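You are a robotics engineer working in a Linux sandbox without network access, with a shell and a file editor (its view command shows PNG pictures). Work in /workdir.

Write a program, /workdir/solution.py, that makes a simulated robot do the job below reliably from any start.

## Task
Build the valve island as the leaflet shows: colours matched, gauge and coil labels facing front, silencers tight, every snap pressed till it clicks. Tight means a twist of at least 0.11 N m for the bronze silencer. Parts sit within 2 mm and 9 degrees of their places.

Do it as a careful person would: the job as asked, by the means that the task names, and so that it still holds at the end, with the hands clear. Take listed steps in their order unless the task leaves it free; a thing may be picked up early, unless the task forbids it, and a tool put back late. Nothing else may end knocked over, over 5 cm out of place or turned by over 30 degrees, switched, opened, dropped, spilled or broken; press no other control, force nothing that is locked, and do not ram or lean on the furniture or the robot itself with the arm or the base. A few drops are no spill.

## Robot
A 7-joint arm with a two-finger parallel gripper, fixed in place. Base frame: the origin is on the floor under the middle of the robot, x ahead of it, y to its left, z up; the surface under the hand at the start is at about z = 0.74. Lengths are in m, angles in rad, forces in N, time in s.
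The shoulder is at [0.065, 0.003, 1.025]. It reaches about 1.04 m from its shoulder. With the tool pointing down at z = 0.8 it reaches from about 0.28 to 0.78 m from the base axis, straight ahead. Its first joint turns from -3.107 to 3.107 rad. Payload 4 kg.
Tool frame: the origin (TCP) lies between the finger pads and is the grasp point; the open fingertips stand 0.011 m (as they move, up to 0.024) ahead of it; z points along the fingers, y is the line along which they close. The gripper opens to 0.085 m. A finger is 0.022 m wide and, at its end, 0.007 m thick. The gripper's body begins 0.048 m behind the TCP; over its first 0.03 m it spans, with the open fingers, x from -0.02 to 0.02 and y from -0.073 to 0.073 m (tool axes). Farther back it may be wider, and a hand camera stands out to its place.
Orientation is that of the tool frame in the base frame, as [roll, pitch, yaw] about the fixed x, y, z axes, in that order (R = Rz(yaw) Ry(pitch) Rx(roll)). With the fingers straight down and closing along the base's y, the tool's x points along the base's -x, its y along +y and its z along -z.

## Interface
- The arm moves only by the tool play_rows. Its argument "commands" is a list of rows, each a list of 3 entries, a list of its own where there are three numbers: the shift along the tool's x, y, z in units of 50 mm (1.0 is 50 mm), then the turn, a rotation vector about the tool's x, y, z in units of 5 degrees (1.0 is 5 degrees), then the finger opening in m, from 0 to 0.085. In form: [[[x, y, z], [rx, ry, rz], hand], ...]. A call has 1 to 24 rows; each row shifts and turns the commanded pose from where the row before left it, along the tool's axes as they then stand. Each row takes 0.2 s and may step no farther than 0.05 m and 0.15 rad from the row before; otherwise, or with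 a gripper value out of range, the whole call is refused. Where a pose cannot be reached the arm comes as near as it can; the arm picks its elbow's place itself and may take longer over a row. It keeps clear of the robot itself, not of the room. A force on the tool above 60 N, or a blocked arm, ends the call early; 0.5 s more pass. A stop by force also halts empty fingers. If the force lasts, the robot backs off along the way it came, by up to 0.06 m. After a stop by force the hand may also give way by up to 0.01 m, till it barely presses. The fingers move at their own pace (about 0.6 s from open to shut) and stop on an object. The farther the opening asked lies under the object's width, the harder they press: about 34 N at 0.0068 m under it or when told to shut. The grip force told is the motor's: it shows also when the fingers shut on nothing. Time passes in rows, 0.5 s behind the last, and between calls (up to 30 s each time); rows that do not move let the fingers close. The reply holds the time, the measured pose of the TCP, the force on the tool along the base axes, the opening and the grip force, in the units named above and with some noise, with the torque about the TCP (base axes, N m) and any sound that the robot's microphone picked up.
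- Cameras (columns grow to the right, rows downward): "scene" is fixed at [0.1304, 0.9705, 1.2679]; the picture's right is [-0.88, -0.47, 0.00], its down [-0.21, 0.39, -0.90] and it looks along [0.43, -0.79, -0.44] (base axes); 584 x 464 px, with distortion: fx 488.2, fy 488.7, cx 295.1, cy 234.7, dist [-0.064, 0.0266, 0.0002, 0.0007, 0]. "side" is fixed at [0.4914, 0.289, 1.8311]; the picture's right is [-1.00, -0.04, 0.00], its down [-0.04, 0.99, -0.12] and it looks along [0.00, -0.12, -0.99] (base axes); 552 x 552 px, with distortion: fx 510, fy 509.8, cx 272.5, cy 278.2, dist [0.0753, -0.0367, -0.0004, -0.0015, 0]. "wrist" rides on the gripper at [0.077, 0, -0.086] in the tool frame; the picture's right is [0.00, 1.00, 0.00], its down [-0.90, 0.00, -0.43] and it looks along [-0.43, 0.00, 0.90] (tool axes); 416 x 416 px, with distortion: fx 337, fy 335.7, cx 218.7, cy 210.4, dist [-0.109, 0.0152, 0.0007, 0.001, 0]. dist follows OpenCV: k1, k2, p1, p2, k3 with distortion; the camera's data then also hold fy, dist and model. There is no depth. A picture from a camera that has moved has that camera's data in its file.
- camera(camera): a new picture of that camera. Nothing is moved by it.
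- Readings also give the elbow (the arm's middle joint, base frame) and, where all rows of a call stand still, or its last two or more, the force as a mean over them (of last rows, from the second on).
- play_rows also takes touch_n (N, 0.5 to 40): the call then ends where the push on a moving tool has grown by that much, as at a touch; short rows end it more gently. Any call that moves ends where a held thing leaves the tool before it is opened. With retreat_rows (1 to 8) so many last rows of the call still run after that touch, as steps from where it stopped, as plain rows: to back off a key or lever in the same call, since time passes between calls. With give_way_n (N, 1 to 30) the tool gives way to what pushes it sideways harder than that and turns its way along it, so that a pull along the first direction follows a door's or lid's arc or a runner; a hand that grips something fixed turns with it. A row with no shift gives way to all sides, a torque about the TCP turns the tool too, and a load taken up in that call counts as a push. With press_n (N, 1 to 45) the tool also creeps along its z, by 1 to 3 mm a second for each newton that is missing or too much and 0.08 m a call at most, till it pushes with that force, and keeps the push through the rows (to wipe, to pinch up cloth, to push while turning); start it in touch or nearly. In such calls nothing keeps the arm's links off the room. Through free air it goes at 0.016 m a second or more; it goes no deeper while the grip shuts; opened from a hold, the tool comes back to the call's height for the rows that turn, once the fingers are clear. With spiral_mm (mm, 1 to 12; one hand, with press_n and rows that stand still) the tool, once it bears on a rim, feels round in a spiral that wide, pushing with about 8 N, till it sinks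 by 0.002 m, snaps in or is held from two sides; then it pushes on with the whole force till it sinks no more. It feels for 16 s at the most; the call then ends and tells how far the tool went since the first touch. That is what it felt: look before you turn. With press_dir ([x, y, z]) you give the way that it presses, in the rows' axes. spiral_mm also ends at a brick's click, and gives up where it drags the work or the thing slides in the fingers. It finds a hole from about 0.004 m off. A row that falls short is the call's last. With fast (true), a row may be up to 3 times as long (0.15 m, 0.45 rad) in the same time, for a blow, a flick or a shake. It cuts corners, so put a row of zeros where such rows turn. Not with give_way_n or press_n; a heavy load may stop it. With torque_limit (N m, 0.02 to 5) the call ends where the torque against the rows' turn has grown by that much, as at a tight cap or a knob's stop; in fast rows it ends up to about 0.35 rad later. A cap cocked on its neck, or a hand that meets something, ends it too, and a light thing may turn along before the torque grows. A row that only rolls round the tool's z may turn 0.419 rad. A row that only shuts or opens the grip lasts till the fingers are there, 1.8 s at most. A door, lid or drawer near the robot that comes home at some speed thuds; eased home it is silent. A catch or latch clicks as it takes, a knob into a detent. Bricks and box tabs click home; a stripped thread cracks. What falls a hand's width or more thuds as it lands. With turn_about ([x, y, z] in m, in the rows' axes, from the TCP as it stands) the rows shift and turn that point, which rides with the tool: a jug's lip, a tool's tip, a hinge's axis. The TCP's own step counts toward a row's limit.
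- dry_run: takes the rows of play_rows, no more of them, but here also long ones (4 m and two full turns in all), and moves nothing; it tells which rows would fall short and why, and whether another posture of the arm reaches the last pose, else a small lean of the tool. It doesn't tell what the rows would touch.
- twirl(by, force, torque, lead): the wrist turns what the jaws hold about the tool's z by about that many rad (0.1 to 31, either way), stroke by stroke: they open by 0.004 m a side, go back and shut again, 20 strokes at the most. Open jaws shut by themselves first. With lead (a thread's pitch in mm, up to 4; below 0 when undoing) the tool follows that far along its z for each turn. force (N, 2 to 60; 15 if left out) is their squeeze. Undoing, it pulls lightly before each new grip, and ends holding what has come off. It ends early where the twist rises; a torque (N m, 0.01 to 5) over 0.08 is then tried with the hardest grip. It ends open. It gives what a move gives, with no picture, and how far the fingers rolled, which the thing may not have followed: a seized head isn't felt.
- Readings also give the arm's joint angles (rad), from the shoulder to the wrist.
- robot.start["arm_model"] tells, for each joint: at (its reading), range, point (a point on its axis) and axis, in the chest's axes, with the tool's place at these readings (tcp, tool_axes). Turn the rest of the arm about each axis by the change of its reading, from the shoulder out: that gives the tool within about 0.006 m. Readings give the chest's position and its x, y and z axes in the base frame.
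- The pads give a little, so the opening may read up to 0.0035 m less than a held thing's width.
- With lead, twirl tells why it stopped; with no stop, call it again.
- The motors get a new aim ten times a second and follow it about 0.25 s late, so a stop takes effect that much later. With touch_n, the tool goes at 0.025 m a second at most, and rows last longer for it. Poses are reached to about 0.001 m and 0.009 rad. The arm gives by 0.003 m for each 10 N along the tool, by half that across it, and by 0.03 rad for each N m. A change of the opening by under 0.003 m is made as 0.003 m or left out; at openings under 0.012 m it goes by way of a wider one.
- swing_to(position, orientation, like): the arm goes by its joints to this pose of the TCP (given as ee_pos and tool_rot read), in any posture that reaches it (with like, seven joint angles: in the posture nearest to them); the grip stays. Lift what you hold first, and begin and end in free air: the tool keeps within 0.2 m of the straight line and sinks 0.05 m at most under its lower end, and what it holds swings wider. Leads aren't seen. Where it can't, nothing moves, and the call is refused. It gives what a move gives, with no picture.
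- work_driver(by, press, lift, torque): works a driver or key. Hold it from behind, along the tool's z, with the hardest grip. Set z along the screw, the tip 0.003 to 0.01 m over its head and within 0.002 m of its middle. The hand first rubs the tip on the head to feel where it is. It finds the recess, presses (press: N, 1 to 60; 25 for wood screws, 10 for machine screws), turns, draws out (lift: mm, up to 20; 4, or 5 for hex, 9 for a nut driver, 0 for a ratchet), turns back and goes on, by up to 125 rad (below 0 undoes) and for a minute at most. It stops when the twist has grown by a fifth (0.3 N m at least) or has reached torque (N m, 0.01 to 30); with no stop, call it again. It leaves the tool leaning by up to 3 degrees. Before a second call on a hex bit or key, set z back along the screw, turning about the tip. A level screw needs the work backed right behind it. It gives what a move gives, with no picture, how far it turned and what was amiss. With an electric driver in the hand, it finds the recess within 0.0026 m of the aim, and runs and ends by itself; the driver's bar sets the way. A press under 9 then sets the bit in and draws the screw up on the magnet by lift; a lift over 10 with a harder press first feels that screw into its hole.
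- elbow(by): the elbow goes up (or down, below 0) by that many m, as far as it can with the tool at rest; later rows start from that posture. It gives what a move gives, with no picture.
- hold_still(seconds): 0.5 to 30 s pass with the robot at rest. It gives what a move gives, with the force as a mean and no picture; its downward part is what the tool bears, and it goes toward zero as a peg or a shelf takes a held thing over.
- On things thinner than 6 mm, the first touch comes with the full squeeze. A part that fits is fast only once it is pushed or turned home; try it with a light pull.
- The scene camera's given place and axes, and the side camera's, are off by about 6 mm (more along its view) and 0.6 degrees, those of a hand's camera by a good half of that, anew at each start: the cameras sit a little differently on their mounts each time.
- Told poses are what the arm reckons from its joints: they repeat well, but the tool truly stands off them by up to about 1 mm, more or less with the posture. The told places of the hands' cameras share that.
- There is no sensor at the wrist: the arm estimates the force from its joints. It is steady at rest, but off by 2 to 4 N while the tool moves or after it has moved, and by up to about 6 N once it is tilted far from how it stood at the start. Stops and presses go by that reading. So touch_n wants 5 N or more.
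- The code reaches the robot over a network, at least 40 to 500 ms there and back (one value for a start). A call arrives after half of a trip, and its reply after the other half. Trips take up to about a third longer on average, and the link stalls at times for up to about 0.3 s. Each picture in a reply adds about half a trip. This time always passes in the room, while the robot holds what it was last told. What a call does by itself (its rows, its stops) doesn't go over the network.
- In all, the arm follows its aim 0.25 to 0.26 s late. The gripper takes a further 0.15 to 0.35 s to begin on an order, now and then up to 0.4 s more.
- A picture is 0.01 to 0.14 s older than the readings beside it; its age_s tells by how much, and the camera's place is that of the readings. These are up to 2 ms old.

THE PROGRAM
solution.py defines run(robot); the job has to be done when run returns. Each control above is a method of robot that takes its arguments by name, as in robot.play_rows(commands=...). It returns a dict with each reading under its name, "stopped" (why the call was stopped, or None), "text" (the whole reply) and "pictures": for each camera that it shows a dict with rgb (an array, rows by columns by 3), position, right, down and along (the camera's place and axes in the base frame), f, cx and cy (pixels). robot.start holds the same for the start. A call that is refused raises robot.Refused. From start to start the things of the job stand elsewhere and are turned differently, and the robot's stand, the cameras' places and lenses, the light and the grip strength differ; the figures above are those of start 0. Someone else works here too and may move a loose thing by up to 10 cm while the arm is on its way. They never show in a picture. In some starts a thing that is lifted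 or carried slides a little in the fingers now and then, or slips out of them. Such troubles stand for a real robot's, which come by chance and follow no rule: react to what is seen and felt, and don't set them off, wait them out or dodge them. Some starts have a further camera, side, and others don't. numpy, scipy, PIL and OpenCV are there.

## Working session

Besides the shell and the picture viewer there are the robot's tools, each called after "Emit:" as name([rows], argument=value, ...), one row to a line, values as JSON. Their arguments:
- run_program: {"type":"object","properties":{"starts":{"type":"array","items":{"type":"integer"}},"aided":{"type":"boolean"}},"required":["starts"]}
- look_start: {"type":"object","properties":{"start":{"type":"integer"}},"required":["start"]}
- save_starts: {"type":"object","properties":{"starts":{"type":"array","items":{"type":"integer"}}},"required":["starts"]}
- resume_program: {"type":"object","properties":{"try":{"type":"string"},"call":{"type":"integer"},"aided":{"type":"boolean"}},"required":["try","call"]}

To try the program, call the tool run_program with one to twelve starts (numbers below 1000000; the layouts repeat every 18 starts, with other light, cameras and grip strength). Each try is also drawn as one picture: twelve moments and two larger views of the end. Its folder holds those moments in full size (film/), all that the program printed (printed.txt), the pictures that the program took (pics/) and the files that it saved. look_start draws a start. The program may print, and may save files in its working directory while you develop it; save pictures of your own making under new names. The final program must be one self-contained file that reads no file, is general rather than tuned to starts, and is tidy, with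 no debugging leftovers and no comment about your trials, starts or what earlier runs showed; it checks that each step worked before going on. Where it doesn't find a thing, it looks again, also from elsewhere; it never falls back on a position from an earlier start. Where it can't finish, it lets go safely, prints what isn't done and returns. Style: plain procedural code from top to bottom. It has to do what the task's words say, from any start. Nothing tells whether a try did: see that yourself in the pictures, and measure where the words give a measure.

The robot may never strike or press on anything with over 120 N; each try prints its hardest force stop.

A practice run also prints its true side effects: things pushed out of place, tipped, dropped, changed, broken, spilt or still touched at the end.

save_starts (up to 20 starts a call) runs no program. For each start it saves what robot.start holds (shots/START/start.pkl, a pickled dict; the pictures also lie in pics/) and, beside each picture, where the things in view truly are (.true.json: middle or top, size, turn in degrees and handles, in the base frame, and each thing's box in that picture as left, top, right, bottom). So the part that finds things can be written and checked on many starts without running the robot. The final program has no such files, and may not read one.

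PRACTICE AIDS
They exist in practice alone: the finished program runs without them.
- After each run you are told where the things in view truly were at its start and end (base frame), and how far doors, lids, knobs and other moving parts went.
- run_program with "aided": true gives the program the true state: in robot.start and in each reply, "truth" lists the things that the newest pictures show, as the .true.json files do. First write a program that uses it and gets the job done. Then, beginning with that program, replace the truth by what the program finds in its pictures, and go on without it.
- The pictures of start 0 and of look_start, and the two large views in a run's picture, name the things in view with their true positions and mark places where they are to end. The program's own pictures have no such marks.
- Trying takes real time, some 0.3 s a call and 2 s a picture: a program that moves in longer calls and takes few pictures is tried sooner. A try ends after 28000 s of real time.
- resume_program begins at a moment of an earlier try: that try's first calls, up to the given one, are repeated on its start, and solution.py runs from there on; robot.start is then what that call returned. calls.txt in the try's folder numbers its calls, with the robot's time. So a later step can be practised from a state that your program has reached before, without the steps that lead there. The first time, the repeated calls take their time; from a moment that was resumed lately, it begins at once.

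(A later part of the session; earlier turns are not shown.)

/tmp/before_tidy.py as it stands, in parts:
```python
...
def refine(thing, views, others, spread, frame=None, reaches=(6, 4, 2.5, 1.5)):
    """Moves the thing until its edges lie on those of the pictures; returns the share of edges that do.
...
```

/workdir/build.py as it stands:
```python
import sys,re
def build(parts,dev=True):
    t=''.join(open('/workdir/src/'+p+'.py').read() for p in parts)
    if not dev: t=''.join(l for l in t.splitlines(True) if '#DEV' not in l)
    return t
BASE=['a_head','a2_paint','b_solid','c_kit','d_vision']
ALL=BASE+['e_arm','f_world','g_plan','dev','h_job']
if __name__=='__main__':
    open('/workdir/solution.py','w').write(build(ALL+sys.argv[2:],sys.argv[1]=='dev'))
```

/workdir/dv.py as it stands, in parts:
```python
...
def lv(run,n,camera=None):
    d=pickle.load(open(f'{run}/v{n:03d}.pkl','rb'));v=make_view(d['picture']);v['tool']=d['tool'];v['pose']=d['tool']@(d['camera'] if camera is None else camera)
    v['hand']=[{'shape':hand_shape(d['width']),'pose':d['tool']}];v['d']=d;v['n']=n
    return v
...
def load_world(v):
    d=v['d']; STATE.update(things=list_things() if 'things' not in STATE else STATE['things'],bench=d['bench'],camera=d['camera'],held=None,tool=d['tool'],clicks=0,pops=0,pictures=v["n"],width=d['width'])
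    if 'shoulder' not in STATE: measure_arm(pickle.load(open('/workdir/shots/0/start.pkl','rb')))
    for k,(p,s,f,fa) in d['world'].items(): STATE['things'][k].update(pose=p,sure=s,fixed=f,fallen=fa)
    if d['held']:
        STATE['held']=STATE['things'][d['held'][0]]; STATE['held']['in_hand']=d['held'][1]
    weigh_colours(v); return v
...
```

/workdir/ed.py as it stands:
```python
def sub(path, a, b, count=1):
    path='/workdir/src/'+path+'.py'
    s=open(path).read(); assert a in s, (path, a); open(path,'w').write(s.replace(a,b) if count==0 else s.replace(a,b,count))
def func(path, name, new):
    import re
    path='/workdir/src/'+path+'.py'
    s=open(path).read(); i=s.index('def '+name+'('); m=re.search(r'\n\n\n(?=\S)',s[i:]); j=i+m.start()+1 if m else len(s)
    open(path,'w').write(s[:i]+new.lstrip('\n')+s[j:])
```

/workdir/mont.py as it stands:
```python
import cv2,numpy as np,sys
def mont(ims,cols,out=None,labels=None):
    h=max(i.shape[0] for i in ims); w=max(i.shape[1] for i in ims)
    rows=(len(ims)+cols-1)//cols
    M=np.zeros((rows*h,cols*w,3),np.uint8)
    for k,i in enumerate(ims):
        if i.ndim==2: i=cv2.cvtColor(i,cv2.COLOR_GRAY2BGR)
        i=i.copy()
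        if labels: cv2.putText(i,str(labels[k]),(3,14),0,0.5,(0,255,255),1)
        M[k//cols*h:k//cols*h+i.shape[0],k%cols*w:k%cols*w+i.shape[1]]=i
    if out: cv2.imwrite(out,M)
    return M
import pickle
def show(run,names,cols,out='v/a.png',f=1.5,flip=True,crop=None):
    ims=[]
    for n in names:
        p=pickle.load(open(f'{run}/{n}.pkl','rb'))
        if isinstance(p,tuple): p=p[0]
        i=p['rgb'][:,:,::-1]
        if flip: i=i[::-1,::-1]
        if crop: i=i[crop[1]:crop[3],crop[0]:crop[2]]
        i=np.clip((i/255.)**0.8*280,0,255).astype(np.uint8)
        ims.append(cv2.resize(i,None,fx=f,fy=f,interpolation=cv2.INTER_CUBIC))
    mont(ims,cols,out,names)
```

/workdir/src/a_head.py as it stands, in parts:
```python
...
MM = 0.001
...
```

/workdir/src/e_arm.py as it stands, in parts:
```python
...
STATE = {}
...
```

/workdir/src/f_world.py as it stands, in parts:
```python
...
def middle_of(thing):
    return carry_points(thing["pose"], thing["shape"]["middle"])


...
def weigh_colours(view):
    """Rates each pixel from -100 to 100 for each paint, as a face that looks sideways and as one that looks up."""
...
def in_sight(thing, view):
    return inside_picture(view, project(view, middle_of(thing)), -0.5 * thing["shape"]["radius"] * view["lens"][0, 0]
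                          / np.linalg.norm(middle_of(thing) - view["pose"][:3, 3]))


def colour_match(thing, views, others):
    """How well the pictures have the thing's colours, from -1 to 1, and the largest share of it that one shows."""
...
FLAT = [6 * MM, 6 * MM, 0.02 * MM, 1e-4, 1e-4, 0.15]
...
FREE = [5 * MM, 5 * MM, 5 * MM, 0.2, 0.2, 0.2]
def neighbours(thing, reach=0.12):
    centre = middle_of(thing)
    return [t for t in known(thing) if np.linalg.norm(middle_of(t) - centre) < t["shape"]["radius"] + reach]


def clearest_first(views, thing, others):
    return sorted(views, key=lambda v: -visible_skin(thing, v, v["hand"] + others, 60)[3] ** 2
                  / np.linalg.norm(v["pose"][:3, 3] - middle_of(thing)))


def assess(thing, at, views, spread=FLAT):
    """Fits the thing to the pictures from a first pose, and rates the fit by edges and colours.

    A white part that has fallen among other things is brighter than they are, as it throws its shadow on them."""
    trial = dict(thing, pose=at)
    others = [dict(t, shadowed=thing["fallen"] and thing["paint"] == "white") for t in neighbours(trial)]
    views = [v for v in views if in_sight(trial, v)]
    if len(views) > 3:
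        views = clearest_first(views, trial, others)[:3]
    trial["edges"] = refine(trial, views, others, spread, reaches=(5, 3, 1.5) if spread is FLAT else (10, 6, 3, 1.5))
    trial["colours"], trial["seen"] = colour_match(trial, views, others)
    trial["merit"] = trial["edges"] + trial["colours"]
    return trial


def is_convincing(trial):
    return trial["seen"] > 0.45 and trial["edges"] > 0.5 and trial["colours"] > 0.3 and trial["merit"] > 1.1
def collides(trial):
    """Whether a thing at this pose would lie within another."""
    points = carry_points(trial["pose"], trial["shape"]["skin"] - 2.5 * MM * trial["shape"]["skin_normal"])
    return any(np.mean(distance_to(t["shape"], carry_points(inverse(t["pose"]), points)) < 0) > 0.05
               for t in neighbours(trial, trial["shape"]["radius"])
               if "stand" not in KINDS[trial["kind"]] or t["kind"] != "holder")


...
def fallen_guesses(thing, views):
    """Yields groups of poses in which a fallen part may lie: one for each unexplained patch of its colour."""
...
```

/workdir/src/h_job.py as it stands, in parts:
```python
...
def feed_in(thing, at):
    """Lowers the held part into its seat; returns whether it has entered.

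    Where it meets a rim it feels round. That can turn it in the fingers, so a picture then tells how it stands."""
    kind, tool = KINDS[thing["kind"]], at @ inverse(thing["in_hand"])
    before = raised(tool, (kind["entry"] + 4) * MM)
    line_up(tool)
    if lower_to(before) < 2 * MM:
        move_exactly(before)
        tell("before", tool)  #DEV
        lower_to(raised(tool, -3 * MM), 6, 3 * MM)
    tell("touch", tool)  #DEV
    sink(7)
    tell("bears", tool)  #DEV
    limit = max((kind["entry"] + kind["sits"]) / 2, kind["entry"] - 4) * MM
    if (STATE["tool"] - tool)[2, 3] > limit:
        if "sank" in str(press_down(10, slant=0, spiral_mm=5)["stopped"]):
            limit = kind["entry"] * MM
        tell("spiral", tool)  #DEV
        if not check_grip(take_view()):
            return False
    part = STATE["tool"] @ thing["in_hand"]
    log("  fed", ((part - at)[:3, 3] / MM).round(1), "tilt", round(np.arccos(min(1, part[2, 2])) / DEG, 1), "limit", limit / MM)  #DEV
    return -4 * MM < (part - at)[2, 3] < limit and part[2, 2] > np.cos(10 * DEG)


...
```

```bash
cd /workdir && cat > t_rail.py <<'EOF'
from dv import *
import dv,time
run='/workdir/runs/025_start20015'
def grp(run,ns):
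    vs=[load_world(lv(run,n)) for n in ns]
    for v in vs: weigh_colours(v)
    return vs
true=None
v=load_world(lv(run,91)); true=STATE['things']['fitting']['pose']; tm=middle_of(STATE['things']['fitting'])
for ns in [(88,89,90),(91,),(92,93,94),range(95,101),range(101,106),(106,107,108)]:
    vs=grp(run,ns); th=STATE['things']['fitting']; th.update(pose=None,sure=False,fallen=True)
    for v in vs: weigh_colours(v)
    out=[]
    for gs in fallen_guesses(th,vs):
        for g in gs:
            t=assess(th,g,vs,FREE)
            if t['merit']>0.3: t=assess(th,t['pose'],vs,FREE)
            d=np.linalg.norm(middle_of(t)-tm)/MM; ang=np.degrees(np.arccos(np.clip(t['pose'][:3,2]@true[:3,2],-1,1)))
            out.append((round(float(t['merit']),2),round(float(t['edges']),2),round(float(t['colours']),2),round(float(t['seen']),2),int(collides(t)),int(d),int(ang)))
    out.sort(reverse=True); print(list(ns)); print('   true ',[o for o in out if o[5]<4 and o[6]<15][:3]); print('   false',[o for o in out if not(o[5]<4 and o[6]<15) and not o[4]][:4])
    t=assess(th,true,vs); print('   at truth',round(t['edges'],2),round(t['colours'],2))
EOF
time python t_rail.py
```

```text
[88, 89, 90]
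   true  [(1.09, 0.6, 0.49, 1.0, 0, 0, 0), (1.07, 0.62, 0.45, 1.0, 0, 0, 0)]
   false [(0.42, 0.22, 0.2, 1.0, 0, 27, 28), (0.27, 0.19, 0.08, 1.0, 0, 22, 57), (0.07, 0.19, -0.12, 1.0, 0, 47, 127), (0.06, 0.19, -0.13, 1.0, 0, 44, 56)]
   at truth 0.61 0.52
[91]
   true  [(0.88, 0.63, 0.25, 0.97, 0, 0, 3)]
   false [(0.87, 0.27, 0.6, 0.63, 0, 33, 99), (0.73, 0.3, 0.42, 0.94, 0, 37, 75), (0.59, 0.25, 0.34, 0.9, 0, 36, 69), (0.53, 0.21, 0.32, 0.88, 0, 48, 17)]
   at truth 0.59 0.26
[92, 93, 94]
   true  [(1.02, 0.58, 0.44, 1.0, 0, 0, 0)]
   false [(0.54, 0.18, 0.36, 1.0, 0, 19, 112), (0.52, 0.17, 0.35, 1.0, 0, 19, 66), (0.48, 0.25, 0.24, 1.0, 0, 28, 159), (0.48, 0.22, 0.26, 1.0, 0, 11, 129)]
   at truth 0.56 0.48
[95, 96, 97, 98, 99, 100]
   true  [(0.92, 0.39, 0.52, 1.0, 1, 3, 4)]
   false [(1.02, 0.31, 0.71, 1.0, 0, 33, 88), (0.7, 0.23, 0.47, 1.0, 0, 33, 37), (0.64, 0.24, 0.4, 1.0, 0, 32, 162), (0.61, 0.26, 0.35, 1.0, 0, 13, 86)]
   at truth 0.42 0.47
[101, 102, 103, 104, 105]
   true  [(1.0, 0.64, 0.36, 1.0, 0, 0, 0), (0.91, 0.56, 0.35, 1.0, 0, 0, 0)]
   false [(1.01, 0.35, 0.66, 1.0, 0, 30, 141), (0.35, 0.34, 0.01, 1.0, 0, 33, 74), (-0.39, 0.38, -0.77, 0.98, 0, 18, 101)]
   at truth 0.63 0.34
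[106, 107, 108]
   true  [(1.01, 0.57, 0.44, 1.0, 0, 0, 1), (1.0, 0.59, 0.41, 1.0, 0, 0, 1)]
   false [(0.64, 0.3, 0.34, 0.95, 0, 137, 142), (0.43, 0.23, 0.2, 1.0, 0, 28, 160), (0.17, 0.21, -0.04, 1.0, 0, 38, 67)]
   at truth 0.55 0.47
real	0m17.352s
user	0m17.252s
sys	0m0.152s
```

```bash
cd /workdir && cat > t_lean.py <<'EOF'
import glob,re,collections
res=collections.defaultdict(list)
for f in sorted(glob.glob('runs/0[12]*/log.txt')):
    L=open(f).read().splitlines(); 
    for i,l in enumerate(L):
        m=re.search(r'plan (fitting|gauge|silencer).*-> (home|\(array.*\)) h(-?\d+) l(-?\d+)',l)
        if m and i+1<len(L) and 'down' in L[i+1]+L[min(i+2,len(L)-1)] and 'plan' not in L[i+1]:
            seg=[]
            for k in L[i+1:]:
                if ' plan ' in k or '==' in k: break
                seg.append(k)
            s=' '.join(seg)
            if 'before' not in s: continue
            res[(m[1],int(m[4]))].append((f[5:8],s.count('before'),s.count('spiral ['),'MISS' in s,'TROUBLE' in s))
for k in sorted(res):
    v=res[k]; nm=[x for x in v if not x[3]]; mi=[x for x in v if x[3]]
    print(k,'plain n',len(nm),'spirals',sum(x[2]>0 for x in nm),'retries',sum(x[1]>1 for x in nm),'trouble',sum(x[4] for x in nm),'| injected n',len(mi),'retries',sum(x[1]>1 for x in mi),'trouble',sum(x[4] for x in mi))
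EOF
python t_lean.py
```

```text
('fitting', -60) plain n 8 spirals 3 retries 0 trouble 2 | injected n 2 retries 1 trouble 1
('fitting', -45) plain n 25 spirals 2 retries 0 trouble 0 | injected n 0 retries 0 trouble 0
('fitting', 45) plain n 14 spirals 1 retries 0 trouble 1 | injected n 0 retries 0 trouble 0
('fitting', 60) plain n 7 spirals 0 retries 0 trouble 0 | injected n 3 retries 0 trouble 0
('gauge', -30) plain n 3 spirals 0 retries 0 trouble 0 | injected n 0 retries 0 trouble 0
('gauge', 0) plain n 37 spirals 6 retries 0 trouble 0 | injected n 3 retries 0 trouble 0
('gauge', 15) plain n 16 spirals 0 retries 0 trouble 0 | injected n 2 retries 0 trouble 0
('gauge', 45) plain n 1 spirals 0 retries 0 trouble 0 | injected n 0 retries 0 trouble 0
('silencer', -60) plain n 1 spirals 0 retries 0 trouble 0 | injected n 0 retries 0 trouble 0
('silencer', -45) plain n 1 spirals 0 retries 0 trouble 0 | injected n 0 retries 0 trouble 0
('silencer', 15) plain n 93 spirals 0 retries 0 trouble 0 | injected n 6 retries 0 trouble 0
('silencer', 30) plain n 19 spirals 0 retries 0 trouble 0 | injected n 0 retries 0 trouble 0
('silencer', 60) plain n 1 spirals 0 retries 0 trouble 0 | injected n 0 retries 0 trouble 0
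```

```bash
cd /workdir && for f in $(grep -l "TROUBLE push-in" runs/0[12]*/log.txt); do echo $f; grep -E "TROUBLE push-in|plan fitting.*home|END" $f | cut -c1-150 | awk '{print "   ",$0}' | grep -B1 -E "TROUBLE|END" | grep -v '^--' | head -8; done 2>/dev/null | head -90
```

```text
runs/010_start2/log.txt
    [1006s v68]   plan fitting [0.4823 0.2257 0.7496] cost 6.7 w18 tip [ 0.  0. 12.] h91 l-45 o30 -> home h45 l45 o30
    [1073s v70] TROUBLE push-in fitting it did not go fast
    [1112s v73]   plan fitting [ 0.6109 -0.0464  0.7755] cost 1.2 w18 tip [0. 2. 6.] h30 l15 o30 -> home h30 l15 o30
    [1174s v85] TROUBLE push-in fitting the arm did not get there (None)
    [1230s v96] TROUBLE push-in fitting the arm did not get there (None)
    [1286s v107] TROUBLE push-in fitting the arm did not get there (None)
runs/012_start30/log.txt
    [1196s v68]   plan fitting [0.7616 0.0971 0.7498] cost 7.9 w18 tip [ 0.  0. 12.] h59 l30 o30 -> home h-75 l-60 o30
    [1253s v72] TROUBLE push-in fitting it does not stand on its seat
    [1378s v89] TROUBLE push-in fitting it was not found
    [1458s v103] TROUBLE push-in fitting it was not found
    [1539s v117] TROUBLE push-in fitting it was not found
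    [1543s v117] END ['push-in fitting (it was not found)']
runs/014_start39/log.txt
    [1117s v62]   plan fitting [0.7099 0.2742 0.7497] cost 7.7 w18 tip [ 0.  0. 12.] h11 l30 o30 -> home h-60 l-60 o30
    [1180s v66] TROUBLE push-in fitting it is not in its seat
    [1331s v83] TROUBLE push-in fitting it was not found
    [1430s v97] TROUBLE push-in fitting it was not found
    [1529s v111] TROUBLE push-in fitting it was not found
    [1622s v125] TROUBLE push-in fitting it was not found
    [1627s v125] END ['push-in fitting (it was not found)']
runs/017_start72/log.txt
    [1226s v75] TROUBLE push-in fitting it slipped out of the fingers
    [1283s v79]   plan fitting [0.4428 0.2922 0.7492] cost 7.9 w18 tip [ 0.  0. 12.] h105 l-30 o30 -> home h75 l60 o30
    [1517s v93] END []
runs/017_start73/log.txt
    [1006s v65]   plan fitting [ 0.5893 -0.0793  0.7494] cost 7.7 w18 tip [ 0.  0. 12.] h-40 l-30 o30 -> home h60 l60 o30
    [1023s v65] TROUBLE push-in fitting it slipped out of the fingers
    [1074s v69]   plan fitting [ 0.5252 -0.1165  0.7494] cost 6.7 w18 tip [ 0.  0. 12.] h-90 l-45 o30 -> home h45 l45 o30
    [1176s v75] END []
runs/017_start83/log.txt
    [1078s v70] TROUBLE push-in fitting it slipped out of the fingers
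    [1092s v72]   plan fitting [0.7979 0.1117 0.7496] cost 7.7 w18 tip [ 0.  0. 12.] h1 l30 o30 -> home h-60 l-60 o30
    [1195s v78] END []
runs/017_start87/log.txt
    [1116s v72] TROUBLE push-in fitting it slipped out of the fingers
    [1180s v78]   plan fitting [ 0.4838 -0.2255  0.7491] cost 6.7 w18 tip [ 0.  0. 12.] h-90 l-45 o30 -> home h45 l45 o30
    [1281s v84] END []
runs/018_start96/log.txt
    [1568s v94] TROUBLE push-in fitting it slipped out of the fingers
    [1713s v122] TROUBLE push-in fitting it was not found
    [1824s v139] TROUBLE push-in fitting it was not found
    [1896s v153] TROUBLE push-in fitting it was not found
    [1966s v167] TROUBLE push-in fitting it was not found
    [2040s v181] TROUBLE push-in fitting it was not found
    [2048s v181] END ['push-in fitting']
runs/025_start20000/log.txt
    [1088s v72] TROUBLE push-in fitting it slipped out of the fingers 
    [1120s v76]   plan fitting [ 0.6209 -0.0353  0.779 ] cost 7.9 w18 tip [ 0.  0. 12.] h-43 l-30 o30 -> home h60 l60 o30
    [1219s v83] END []
runs/025_start20004/log.txt
    [1095s v75] TROUBLE push-in fitting it slipped out of the fingers 
    [1127s v79]   plan fitting [0.5721 0.0075 0.7781] cost 8.7 w18 tip [ 0.  0. 12.] h-12 l-30 o30 -> home h60 l60 o30
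    [1234s v87] END []
runs/025_start20012/log.txt
    [976s v73]   plan fitting [ 0.4636 -0.2362  0.7491] cost 7.0 w18 tip [ 0.  0. 12.] h-116 l45 o30 -> home h-90 l-45 o30
    [1001s v73] TROUBLE push-in fitting it slipped out of the fingers 
    [1032s v77]   plan fitting [ 0.6432 -0.1911  0.7784] cost 8.0 w18 tip [ 0.  0. 12.] h39 l28 o30 -> home h-105 l-60 o30
    [1129s v84] END []
runs/025_start20015/log.txt
    [1195s v73] TROUBLE push-in fitting it slipped out of the fingers 
    [1229s v77]   plan fitting [0.5968 0.0521 0.7788] cost 7.8 w18 tip [ 0.  0. 12.] h61 l29 o30 -> home h-60 l-60 o30
    [1342s v83] TROUBLE push-in fitting it had shifted in the fingers 
    [1516s v105] TROUBLE push-in fitting it was not found 
    [1602s v119] TROUBLE push-in fitting it was not found 
    [1685s v133] TROUBLE push-in fitting it was not found 
    [1769s v147] TROUBLE push-in fitting it was not found 
    [1773s v147] END ['push-in fitting']
runs/025_start662607/log.txt
    [965s v63]   plan fitting [ 0.7395 -0.2616  0.7491] cost 6.6 w18 tip [ 0.  0. 12.] h33 l45 o30 -> home h-45 l-45 o30
    [989s v63] TROUBLE push-in fitting it slipped out of the fingers 
    [1020s v67]   plan fitting [0.6063 0.0095 0.7793] cost 8.2 w18 tip [ 0.  0. 12.] h-106 l-30 o30 -> home h60 l60 o30
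    [1142s v75] END []
```

```bash
cd /workdir && python - <<'EOF'
from ed import *
func('f_world','assess','''
def assess(thing, at, views, spread=FLAT):
    """Fits the thing to the pictures from a first pose, and rates the fit by edges and colours.

    A white part that has fallen among other things throws its shadow on them, and may lie in theirs."""
    trial, in_shadow = dict(thing, pose=at), thing["fallen"] and thing["paint"] == "white"
    others = [dict(t, shadowed=in_shadow) for t in neighbours(trial)]
    views = [v for v in views if in_sight(trial, v)]
    if len(views) > 3:
        views = clearest_first(views, trial, others)[:3]
    trial["edges"] = refine(trial, views, others, spread, reaches=(5, 3, 1.5) if spread is FLAT else (10, 6, 3, 1.5))
    colours, trial["seen"] = colour_match(trial, views, others)
    trial["colours"] = min(1, colours + 0.3 * in_shadow)
    trial["merit"] = trial["edges"] + trial["colours"]
    return trial
''')
sub('h_job','return -4 * MM < (part - at)[2, 3] < limit','return -5 * MM < (part - at)[2, 3] < limit')
EOF
cat > src/x_gauge.py <<'EOF'


_leaflet_steps = leaflet_steps
def leaflet_steps():
    s = _leaflet_steps(); s[-1] = s[-1][::-1]; return s
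EOF
python t_rail.py; python build.py dev x_miss x_gauge && python -c "import solution" && cat ev.sh lg.sh
```

```text
[88, 89, 90]
   true  [(1.39, 0.6, 0.79, 1.0, 0, 0, 0), (1.37, 0.62, 0.75, 1.0, 0, 0, 0)]
   false [(0.72, 0.22, 0.5, 1.0, 0, 27, 28), (0.38, 0.16, 0.22, 1.0, 0, 45, 124), (0.27, 0.14, 0.13, 1.0, 0, 39, 76)]
   at truth 0.61 0.82
[91]
   true  [(1.18, 0.63, 0.55, 0.97, 0, 0, 3)]
   false [(1.17, 0.27, 0.9, 0.63, 0, 33, 99), (1.03, 0.3, 0.72, 0.94, 0, 37, 75), (0.89, 0.25, 0.64, 0.9, 0, 36, 69), (0.83, 0.21, 0.62, 0.88, 0, 48, 17)]
   at truth 0.59 0.56
[92, 93, 94]
   true  [(1.32, 0.58, 0.74, 1.0, 0, 0, 0)]
   false [(0.84, 0.18, 0.66, 1.0, 0, 19, 112), (0.82, 0.17, 0.65, 1.0, 0, 19, 66), (0.78, 0.25, 0.54, 1.0, 0, 28, 159), (0.78, 0.22, 0.56, 1.0, 0, 11, 129)]
   at truth 0.56 0.78
[95, 96, 97, 98, 99, 100]
   true  [(1.22, 0.39, 0.82, 1.0, 1, 3, 4)]
   false [(1.31, 0.31, 1.0, 1.0, 0, 33, 88), (1.0, 0.23, 0.77, 1.0, 0, 33, 37), (0.94, 0.24, 0.7, 1.0, 0, 32, 162), (0.91, 0.26, 0.65, 1.0, 0, 13, 86)]
   at truth 0.42 0.77
[101, 102, 103, 104, 105]
   true  [(1.3, 0.64, 0.66, 1.0, 0, 0, 0), (1.21, 0.56, 0.65, 1.0, 0, 0, 0)]
   false [(1.31, 0.35, 0.96, 1.0, 0, 30, 141), (0.65, 0.34, 0.31, 1.0, 0, 33, 74), (-0.09, 0.38, -0.47, 0.98, 0, 18, 101)]
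   at truth 0.63 0.64
[106, 107, 108]
   true  [(1.31, 0.57, 0.74, 1.0, 0, 0, 1), (1.3, 0.59, 0.71, 1.0, 0, 0, 1)]
   false [(0.94, 0.3, 0.64, 0.95, 0, 137, 142), (0.73, 0.23, 0.5, 1.0, 0, 28, 160)]
   at truth 0.55 0.77
#!/bin/bash
for d in /workdir/runs/$1_*; do echo "--- $(basename $d): snaps $(grep -c 'snap' $d/log.txt) tight $(grep -c 'torque asked' $d/log.txt)"; grep -A1 "not seated" $d/log.txt | grep check | cut -c1-150; grep "TROUBLE\|spiral\|lost\|detour\|pull\|pop\|thud\|crack\|make_safe\|cost 10[0-9]\|fingertips" $d/log.txt | cut -c1-${W:-170}; done
#!/bin/bash
# lg.sh run [pattern]
grep -v "eased\|  down\| shut\|before\| aim\|changed by as much" /workdir/runs/$1/log.txt | cut -c1-${W:-190}
```

```bash
cd /workdir && python - <<'EOF'
from ed import *
sub('f_world','''    colours, trial["seen"] = colour_match(trial, views, others)
    trial["colours"] = min(1, colours + 0.3 * in_shadow)
''','''    trial["colours"], trial["seen"] = colour_match(trial, views, others)
    trial["colours"] += 0.3 * in_shadow
''')
EOF
python build.py dev x_miss x_gauge && python -c "import solution"
```

```text
(no output)
```

Emit:
run_program(starts=[20015,662607,20001,20002,20006,20010])

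```text
start 20015: the program ran to its end; ended at 1446 s after 668 calls; force stops 0; side effects: none; picture: runs/026_start20015/film.png
truly, at the start (base frame, m): black solenoid coil middle [0.439, 0.492, 0.754], turned -117.0 degrees; black solenoid coil middle [0.387, 0.381, 0.754], turned -97.0 degrees; black solenoid coil middle [0.488, -0.053, 0.754], turned -123.0 degrees; black solenoid coil middle [0.487, 0.004, 0.754], turned -165.0 degrees; red clamp valve middle [0.597, 0.536, 0.769], turned -99.0 degrees; red coil cap middle [0.673, 0.178, 0.747], turned 159.0 degrees; yellow clamp valve middle [0.631, 0.458, 0.754], turned 73.0 degrees; yellow coil cap middle [0.667, 0.276, 0.747], turned 107.0 degrees; green clamp valve middle [0.633, -0.029, 0.769], turned -90.0 degrees; green coil cap middle [0.307, 0.306, 0.747], turned 66.0 degrees; blue clamp valve middle [0.641, -0.11, 0.769], turned -120.0 degrees; blue coil cap middle [0.382, 0.208, 0.747], turned 39.0 degrees; black blanking plate middle [0.657, 0.061, 0.748], turned -167.0 degrees; bronze silencer middle [0.715, 0.43, 0.78], turned -90.0 degrees; bronze silencer middle [0.715, 0.37, 0.78], turned -90.0 degrees; pressure gauge middle [0.715, -0.03, 0.781], turned -90.0 degrees
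truly, at the end (base frame, m): black solenoid coil middle [0.566, 0.108, 0.808], turned -90.0 degrees; black solenoid coil middle [0.566, 0.292, 0.808], turned -90.0 degrees; black solenoid coil middle [0.566, 0.2, 0.808], turned -90.0 degrees; black solenoid coil middle [0.566, 0.246, 0.808], turned -90.0 degrees; red clamp valve middle [0.585, 0.292, 0.8], turned -90.0 degrees; red coil cap middle [0.571, 0.292, 0.829], turned 174.0 degrees; yellow clamp valve middle [0.585, 0.246, 0.8], turned -90.0 degrees; yellow coil cap middle [0.571, 0.246, 0.829], turned 106.0 degrees; green clamp valve middle [0.585, 0.2, 0.8], turned -90.0 degrees; green coil cap middle [0.571, 0.2, 0.829], turned 37.0 degrees; blue clamp valve middle [0.585, 0.108, 0.8], turned -90.0 degrees; blue coil cap middle [0.571, 0.108, 0.829], turned 25.0 degrees; black blanking plate middle [0.585, 0.154, 0.779], turned -90.0 degrees; bronze silencer middle [0.563, 0.346, 0.787], turned -68.0 degrees; bronze silencer middle [0.609, 0.346, 0.787], turned -87.0 degrees; pressure gauge middle [0.607, 0.054, 0.787], turned -90.0 degrees
Blanking plate: the fingers met something on the way down.
Coil on the yellow valve: it slipped out of the fingers.
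Push-in fitting: it slipped out of the fingers.
Push-in fitting: it slipped out of the fingers.
The valve island is built.

start 662607: the program ran to its end; ended at 1492 s after 815 calls; force stops 0; side effects: none; picture: runs/026_start662607/film.png
truly, at the start (base frame, m): black solenoid coil middle [0.417, 0.407, 0.754], turned -114.0 degrees; black solenoid coil middle [0.488, 0.326, 0.754], turned -96.0 degrees; black solenoid coil middle [0.541, -0.088, 0.754], turned -88.0 degrees; black solenoid coil middle [0.483, -0.15, 0.754], turned -76.0 degrees; red clamp valve middle [0.59, 0.438, 0.769], turned -84.0 degrees; red coil cap middle [0.748, 0.209, 0.747], turned -34.0 degrees; yellow clamp valve middle [0.588, 0.386, 0.769], turned -80.0 degrees; yellow coil cap middle [0.35, 0.32, 0.747], turned 32.0 degrees; green clamp valve middle [0.617, -0.085, 0.769], turned -101.0 degrees; green coil cap middle [0.662, 0.286, 0.747], turned 120.0 degrees; blue clamp valve middle [0.592, -0.197, 0.769], turned -107.0 degrees; blue coil cap middle [0.46, 0.146, 0.747], turned -71.0 degrees; black blanking plate middle [0.338, -0.01, 0.748], turned -162.0 degrees; bronze silencer middle [0.715, 0.38, 0.78], turned -90.0 degrees; bronze silencer middle [0.715, 0.32, 0.78], turned -90.0 degrees; pressure gauge middle [0.715, -0.08, 0.781], turned -90.0 degrees
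truly, at the end (base frame, m): black solenoid coil middle [0.566, 0.242, 0.808], turned -90.0 degrees; black solenoid coil middle [0.566, 0.058, 0.808], turned -90.0 degrees; black solenoid coil middle [0.566, 0.196, 0.808], turned -89.0 degrees; black solenoid coil middle [0.566, 0.15, 0.808], turned -90.0 degrees; red clamp valve middle [0.585, 0.242, 0.8], turned -90.0 degrees; red coil cap middle [0.571, 0.242, 0.829], turned -19.0 degrees; yellow clamp valve middle [0.585, 0.196, 0.8], turned -90.0 degrees; yellow coil cap middle [0.571, 0.196, 0.829], turned 2.0 degrees; green clamp valve middle [0.585, 0.15, 0.8], turned -90.0 degrees; green coil cap middle [0.571, 0.15, 0.829], turned 118.0 degrees; blue clamp valve middle [0.585, 0.058, 0.8], turned -90.0 degrees; blue coil cap middle [0.571, 0.058, 0.829], turned -84.0 degrees; black blanking plate middle [0.585, 0.104, 0.779], turned -90.0 degrees; bronze silencer middle [0.563, 0.296, 0.787], turned -67.0 degrees; bronze silencer middle [0.609, 0.296, 0.787], turned -75.0 degrees; pressure gauge middle [0.607, 0.004, 0.787], turned -90.0 degrees
Coil on the red valve: the fingers did not shut on it.
Push-in fitting: it slipped out of the fingers.
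Push-in fitting: it was not found.
Push-in fitting: it was not found.
Push-in fitting: it was not found.
Push-in fitting: it was not found.
Push-in fitting: it was not found.
Not done: push-in fitting.

start 20001: the program ran to its end; ended at 1155 s after 624 calls; force stops 0; side effects: none; picture: runs/026_start20001/film.png
truly, at the start (base frame, m): black solenoid coil middle [0.439, 0.508, 0.754], turned -87.0 degrees; black solenoid coil middle [0.39, 0.408, 0.754], turned -108.0 degrees; black solenoid coil middle [0.424, 0.026, 0.754], turned -110.0 degrees; black solenoid coil middle [0.516, -0.096, 0.754], turned -82.0 degrees; red clamp valve middle [0.582, 0.591, 0.769], turned -94.0 degrees; red coil cap middle [0.418, -0.045, 0.747], turned -148.0 degrees; yellow clamp valve middle [0.623, 0.479, 0.769], turned -105.0 degrees; yellow coil cap middle [0.498, 0.16, 0.747], turned 48.0 degrees; green clamp valve middle [0.621, 0.002, 0.769], turned -95.0 degrees; green coil cap middle [0.709, -0.099, 0.747], turned 46.0 degrees; blue clamp valve middle [0.607, -0.092, 0.769], turned -80.0 degrees; blue coil cap middle [0.686, 0.187, 0.747], turned -155.0 degrees; black blanking plate middle [0.511, -0.163, 0.748], turned 21.0 degrees; bronze silencer middle [0.715, 0.48, 0.78], turned -90.0 degrees; bronze silencer middle [0.715, 0.42, 0.78], turned -90.0 degrees; pressure gauge middle [0.715, 0.02, 0.781], turned -90.0 degrees
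truly, at the end (base frame, m): black solenoid coil middle [0.566, 0.296, 0.808], turned -90.0 degrees; black solenoid coil middle [0.566, 0.342, 0.808], turned -89.0 degrees; black solenoid coil middle [0.566, 0.25, 0.808], turned -90.0 degrees; black solenoid coil middle [0.566, 0.158, 0.808], turned -90.0 degrees; red clamp valve middle [0.585, 0.342, 0.8], turned -90.0 degrees; red coil cap middle [0.571, 0.342, 0.829], turned -105.0 degrees; yellow clamp valve middle [0.585, 0.296, 0.8], turned -90.0 degrees; yellow coil cap middle [0.571, 0.296, 0.829], turned 52.0 degrees; green clamp valve middle [0.585, 0.25, 0.8], turned -90.0 degrees; green coil cap middle [0.571, 0.25, 0.829], turned 96.0 degrees; blue clamp valve middle [0.585, 0.158, 0.8], turned -90.0 degrees; blue coil cap middle [0.571, 0.158, 0.829], turned -154.0 degrees; black blanking plate middle [0.585, 0.204, 0.779], turned -90.0 degrees; bronze silencer middle [0.563, 0.396, 0.787], turned -121.0 degrees; bronze silencer middle [0.609, 0.396, 0.787], turned -90.0 degrees; pressure gauge middle [0.607, 0.104, 0.787], turned -90.0 degrees
Coil on the green valve: it slipped out of the fingers.
Push-in fitting: it slipped out of the fingers.
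The valve island is built.

start 20002: the program ran to its end; ended at 1230 s after 628 calls; force stops 0; side effects: none; picture: runs/026_start20002/film.png
truly, at the start (base frame, m): black solenoid coil middle [0.476, 0.501, 0.754], turned -84.0 degrees; black solenoid coil middle [0.39, 0.327, 0.754], turned -69.0 degrees; black solenoid coil middle [0.467, 0.037, 0.754], turned -88.0 degrees; black solenoid coil middle [0.392, 0.012, 0.754], turned -110.0 degrees; red clamp valve middle [0.694, 0.525, 0.769], turned -90.0 degrees; red coil cap middle [0.725, -0.113, 0.747], turned 106.0 degrees; yellow clamp valve middle [0.617, 0.441, 0.769], turned -99.0 degrees; yellow coil cap middle [0.503, 0.316, 0.747], turned -123.0 degrees; green clamp valve middle [0.619, -0.05, 0.769], turned -87.0 degrees; green coil cap middle [0.499, 0.146, 0.747], turned -67.0 degrees; blue clamp valve middle [0.612, -0.104, 0.769], turned -107.0 degrees; blue coil cap middle [0.526, -0.03, 0.747], turned -106.0 degrees; black blanking plate middle [0.72, -0.171, 0.748], turned 112.0 degrees; bronze silencer middle [0.715, 0.43, 0.78], turned -90.0 degrees; bronze silencer middle [0.715, 0.37, 0.78], turned -90.0 degrees; pressure gauge middle [0.715, -0.03, 0.781], turned -90.0 degrees
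truly, at the end (base frame, m): black solenoid coil middle [0.566, 0.108, 0.808], turned -90.0 degrees; black solenoid coil middle [0.566, 0.292, 0.808], turned -89.0 degrees; black solenoid coil middle [0.566, 0.246, 0.808], turned -90.0 degrees; black solenoid coil middle [0.566, 0.2, 0.808], turned -90.0 degrees; red clamp valve middle [0.585, 0.292, 0.8], turned -90.0 degrees; red coil cap middle [0.571, 0.292, 0.829], turned 150.0 degrees; yellow clamp valve middle [0.585, 0.246, 0.8], turned -90.0 degrees; yellow coil cap middle [0.571, 0.246, 0.829], turned -125.0 degrees; green clamp valve middle [0.585, 0.2, 0.8], turned -90.0 degrees; green coil cap middle [0.571, 0.2, 0.829], turned -66.0 degrees; blue clamp valve middle [0.585, 0.108, 0.8], turned -90.0 degrees; blue coil cap middle [0.571, 0.108, 0.829], turned -91.0 degrees; black blanking plate middle [0.585, 0.154, 0.779], turned -90.0 degrees; bronze silencer middle [0.563, 0.346, 0.787], turned -68.0 degrees; bronze silencer middle [0.609, 0.346, 0.787], turned -92.0 degrees; pressure gauge middle [0.607, 0.054, 0.787], turned -90.0 degrees
Red valve: it came loose.
Push-in fitting: it slipped out of the fingers.
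The valve island is built.

start 20006: the program ran to its end; ended at 1334 s after 686 calls; force stops 0; side effects: none; picture: runs/026_start20006/film.png
truly, at the start (base frame, m): black solenoid coil middle [0.5, 0.546, 0.754], turned -49.0 degrees; black solenoid coil middle [0.472, 0.435, 0.754], turned -55.0 degrees; black solenoid coil middle [0.495, 0.024, 0.754], turned -70.0 degrees; black solenoid coil middle [0.412, 0.022, 0.754], turned -100.0 degrees; red clamp valve middle [0.648, 0.567, 0.769], turned -99.0 degrees; red coil cap middle [0.46, 0.358, 0.747], turned 9.0 degrees; yellow clamp valve middle [0.599, 0.482, 0.769], turned -110.0 degrees; yellow coil cap middle [0.417, 0.214, 0.747], turned -92.0 degrees; green clamp valve middle [0.691, 0.15, 0.769], turned -53.0 degrees; green coil cap middle [0.378, 0.173, 0.747], turned 90.0 degrees; blue clamp valve middle [0.588, 0.013, 0.769], turned -80.0 degrees; blue coil cap middle [0.378, 0.092, 0.747], turned -92.0 degrees; black blanking plate middle [0.724, -0.115, 0.748], turned -174.0 degrees; bronze silencer middle [0.715, 0.48, 0.78], turned -90.0 degrees; bronze silencer middle [0.715, 0.42, 0.78], turned -90.0 degrees; pressure gauge middle [0.715, 0.02, 0.781], turned -90.0 degrees
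truly, at the end (base frame, m): black solenoid coil middle [0.566, 0.296, 0.808], turned -90.0 degrees; black solenoid coil middle [0.566, 0.342, 0.808], turned -90.0 degrees; black solenoid coil middle [0.566, 0.25, 0.808], turned -90.0 degrees; black solenoid coil middle [0.566, 0.158, 0.808], turned -90.0 degrees; red clamp valve middle [0.585, 0.342, 0.8], turned -91.0 degrees; red coil cap middle [0.571, 0.342, 0.829], turned -3.0 degrees; yellow clamp valve middle [0.585, 0.296, 0.8], turned -90.0 degrees; yellow coil cap middle [0.571, 0.296, 0.829], turned -85.0 degrees; green clamp valve middle [0.585, 0.25, 0.8], turned -90.0 degrees; green coil cap middle [0.571, 0.25, 0.829], turned 90.0 degrees; blue clamp valve middle [0.585, 0.158, 0.8], turned -90.0 degrees; blue coil cap middle [0.571, 0.158, 0.829], turned -95.0 degrees; black blanking plate middle [0.585, 0.204, 0.779], turned -90.0 degrees; bronze silencer middle [0.563, 0.396, 0.787], turned -126.0 degrees; bronze silencer middle [0.609, 0.396, 0.787], turned -92.0 degrees; pressure gauge middle [0.607, 0.104, 0.787], turned -90.0 degrees
Coil on the red valve: it slipped out of the fingers.
Coil on the red valve: the fingers did not shut on it.
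Coil on the red valve: it slipped out of the fingers.
Push-in fitting: it slipped out of the fingers.
The valve island is built.

start 20010: the program ran to its end; ended at 1596 s after 723 calls; force stops 0; side effects: none; picture: runs/026_start20010/film.png
truly, at the start (base frame, m): black solenoid coil middle [0.476, 0.412, 0.754], turned -81.0 degrees; black solenoid coil middle [0.533, 0.442, 0.754], turned -75.0 degrees; black solenoid coil middle [0.442, -0.011, 0.754], turned -60.0 degrees; black solenoid coil middle [0.581, -0.081, 0.754], turned -64.0 degrees; red clamp valve middle [0.724, 0.516, 0.754], turned -145.0 degrees; red coil cap middle [0.485, 0.094, 0.747], turned -31.0 degrees; yellow clamp valve middle [0.646, 0.432, 0.769], turned -85.0 degrees; yellow coil cap middle [0.623, 0.486, 0.747], turned -53.0 degrees; green clamp valve middle [0.675, -0.041, 0.769], turned -90.0 degrees; green coil cap middle [0.449, 0.251, 0.747], turned -154.0 degrees; blue clamp valve middle [0.698, -0.136, 0.754], turned -156.0 degrees; blue coil cap middle [0.516, 0.247, 0.747], turned 54.0 degrees; black blanking plate middle [0.411, 0.177, 0.748], turned 141.0 degrees; bronze silencer middle [0.765, 0.43, 0.78], turned -90.0 degrees; bronze silencer middle [0.765, 0.37, 0.78], turned -90.0 degrees; pressure gauge middle [0.765, -0.03, 0.781], turned -90.0 degrees
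truly, at the end (base frame, m): black solenoid coil middle [0.616, 0.246, 0.808], turned -90.0 degrees; black solenoid coil middle [0.616, 0.291, 0.808], turned -90.0 degrees; black solenoid coil middle [0.616, 0.2, 0.808], turned -90.0 degrees; black solenoid coil middle [0.616, 0.108, 0.808], turned -90.0 degrees; red clamp valve middle [0.635, 0.292, 0.8], turned -90.0 degrees; red coil cap middle [0.621, 0.292, 0.829], turned -14.0 degrees; yellow clamp valve middle [0.635, 0.246, 0.8], turned -90.0 degrees; yellow coil cap middle [0.621, 0.246, 0.829], turned -69.0 degrees; green clamp valve middle [0.635, 0.2, 0.8], turned -90.0 degrees; green coil cap middle [0.621, 0.2, 0.829], turned -171.0 degrees; blue clamp valve middle [0.635, 0.108, 0.8], turned -90.0 degrees; blue coil cap middle [0.621, 0.108, 0.829], turned 39.0 degrees; black blanking plate middle [0.635, 0.154, 0.779], turned -90.0 degrees; bronze silencer middle [0.659, 0.346, 0.787], turned -83.0 degrees; bronze silencer middle [0.613, 0.346, 0.787], turned 158.0 degrees; pressure gauge middle [0.657, 0.054, 0.787], turned -90.0 degrees
Back silencer: it is not in its seat.
Back silencer: it slipped out of the fingers.
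Push-in fitting: it slipped out of the fingers.
The valve island is built.
```

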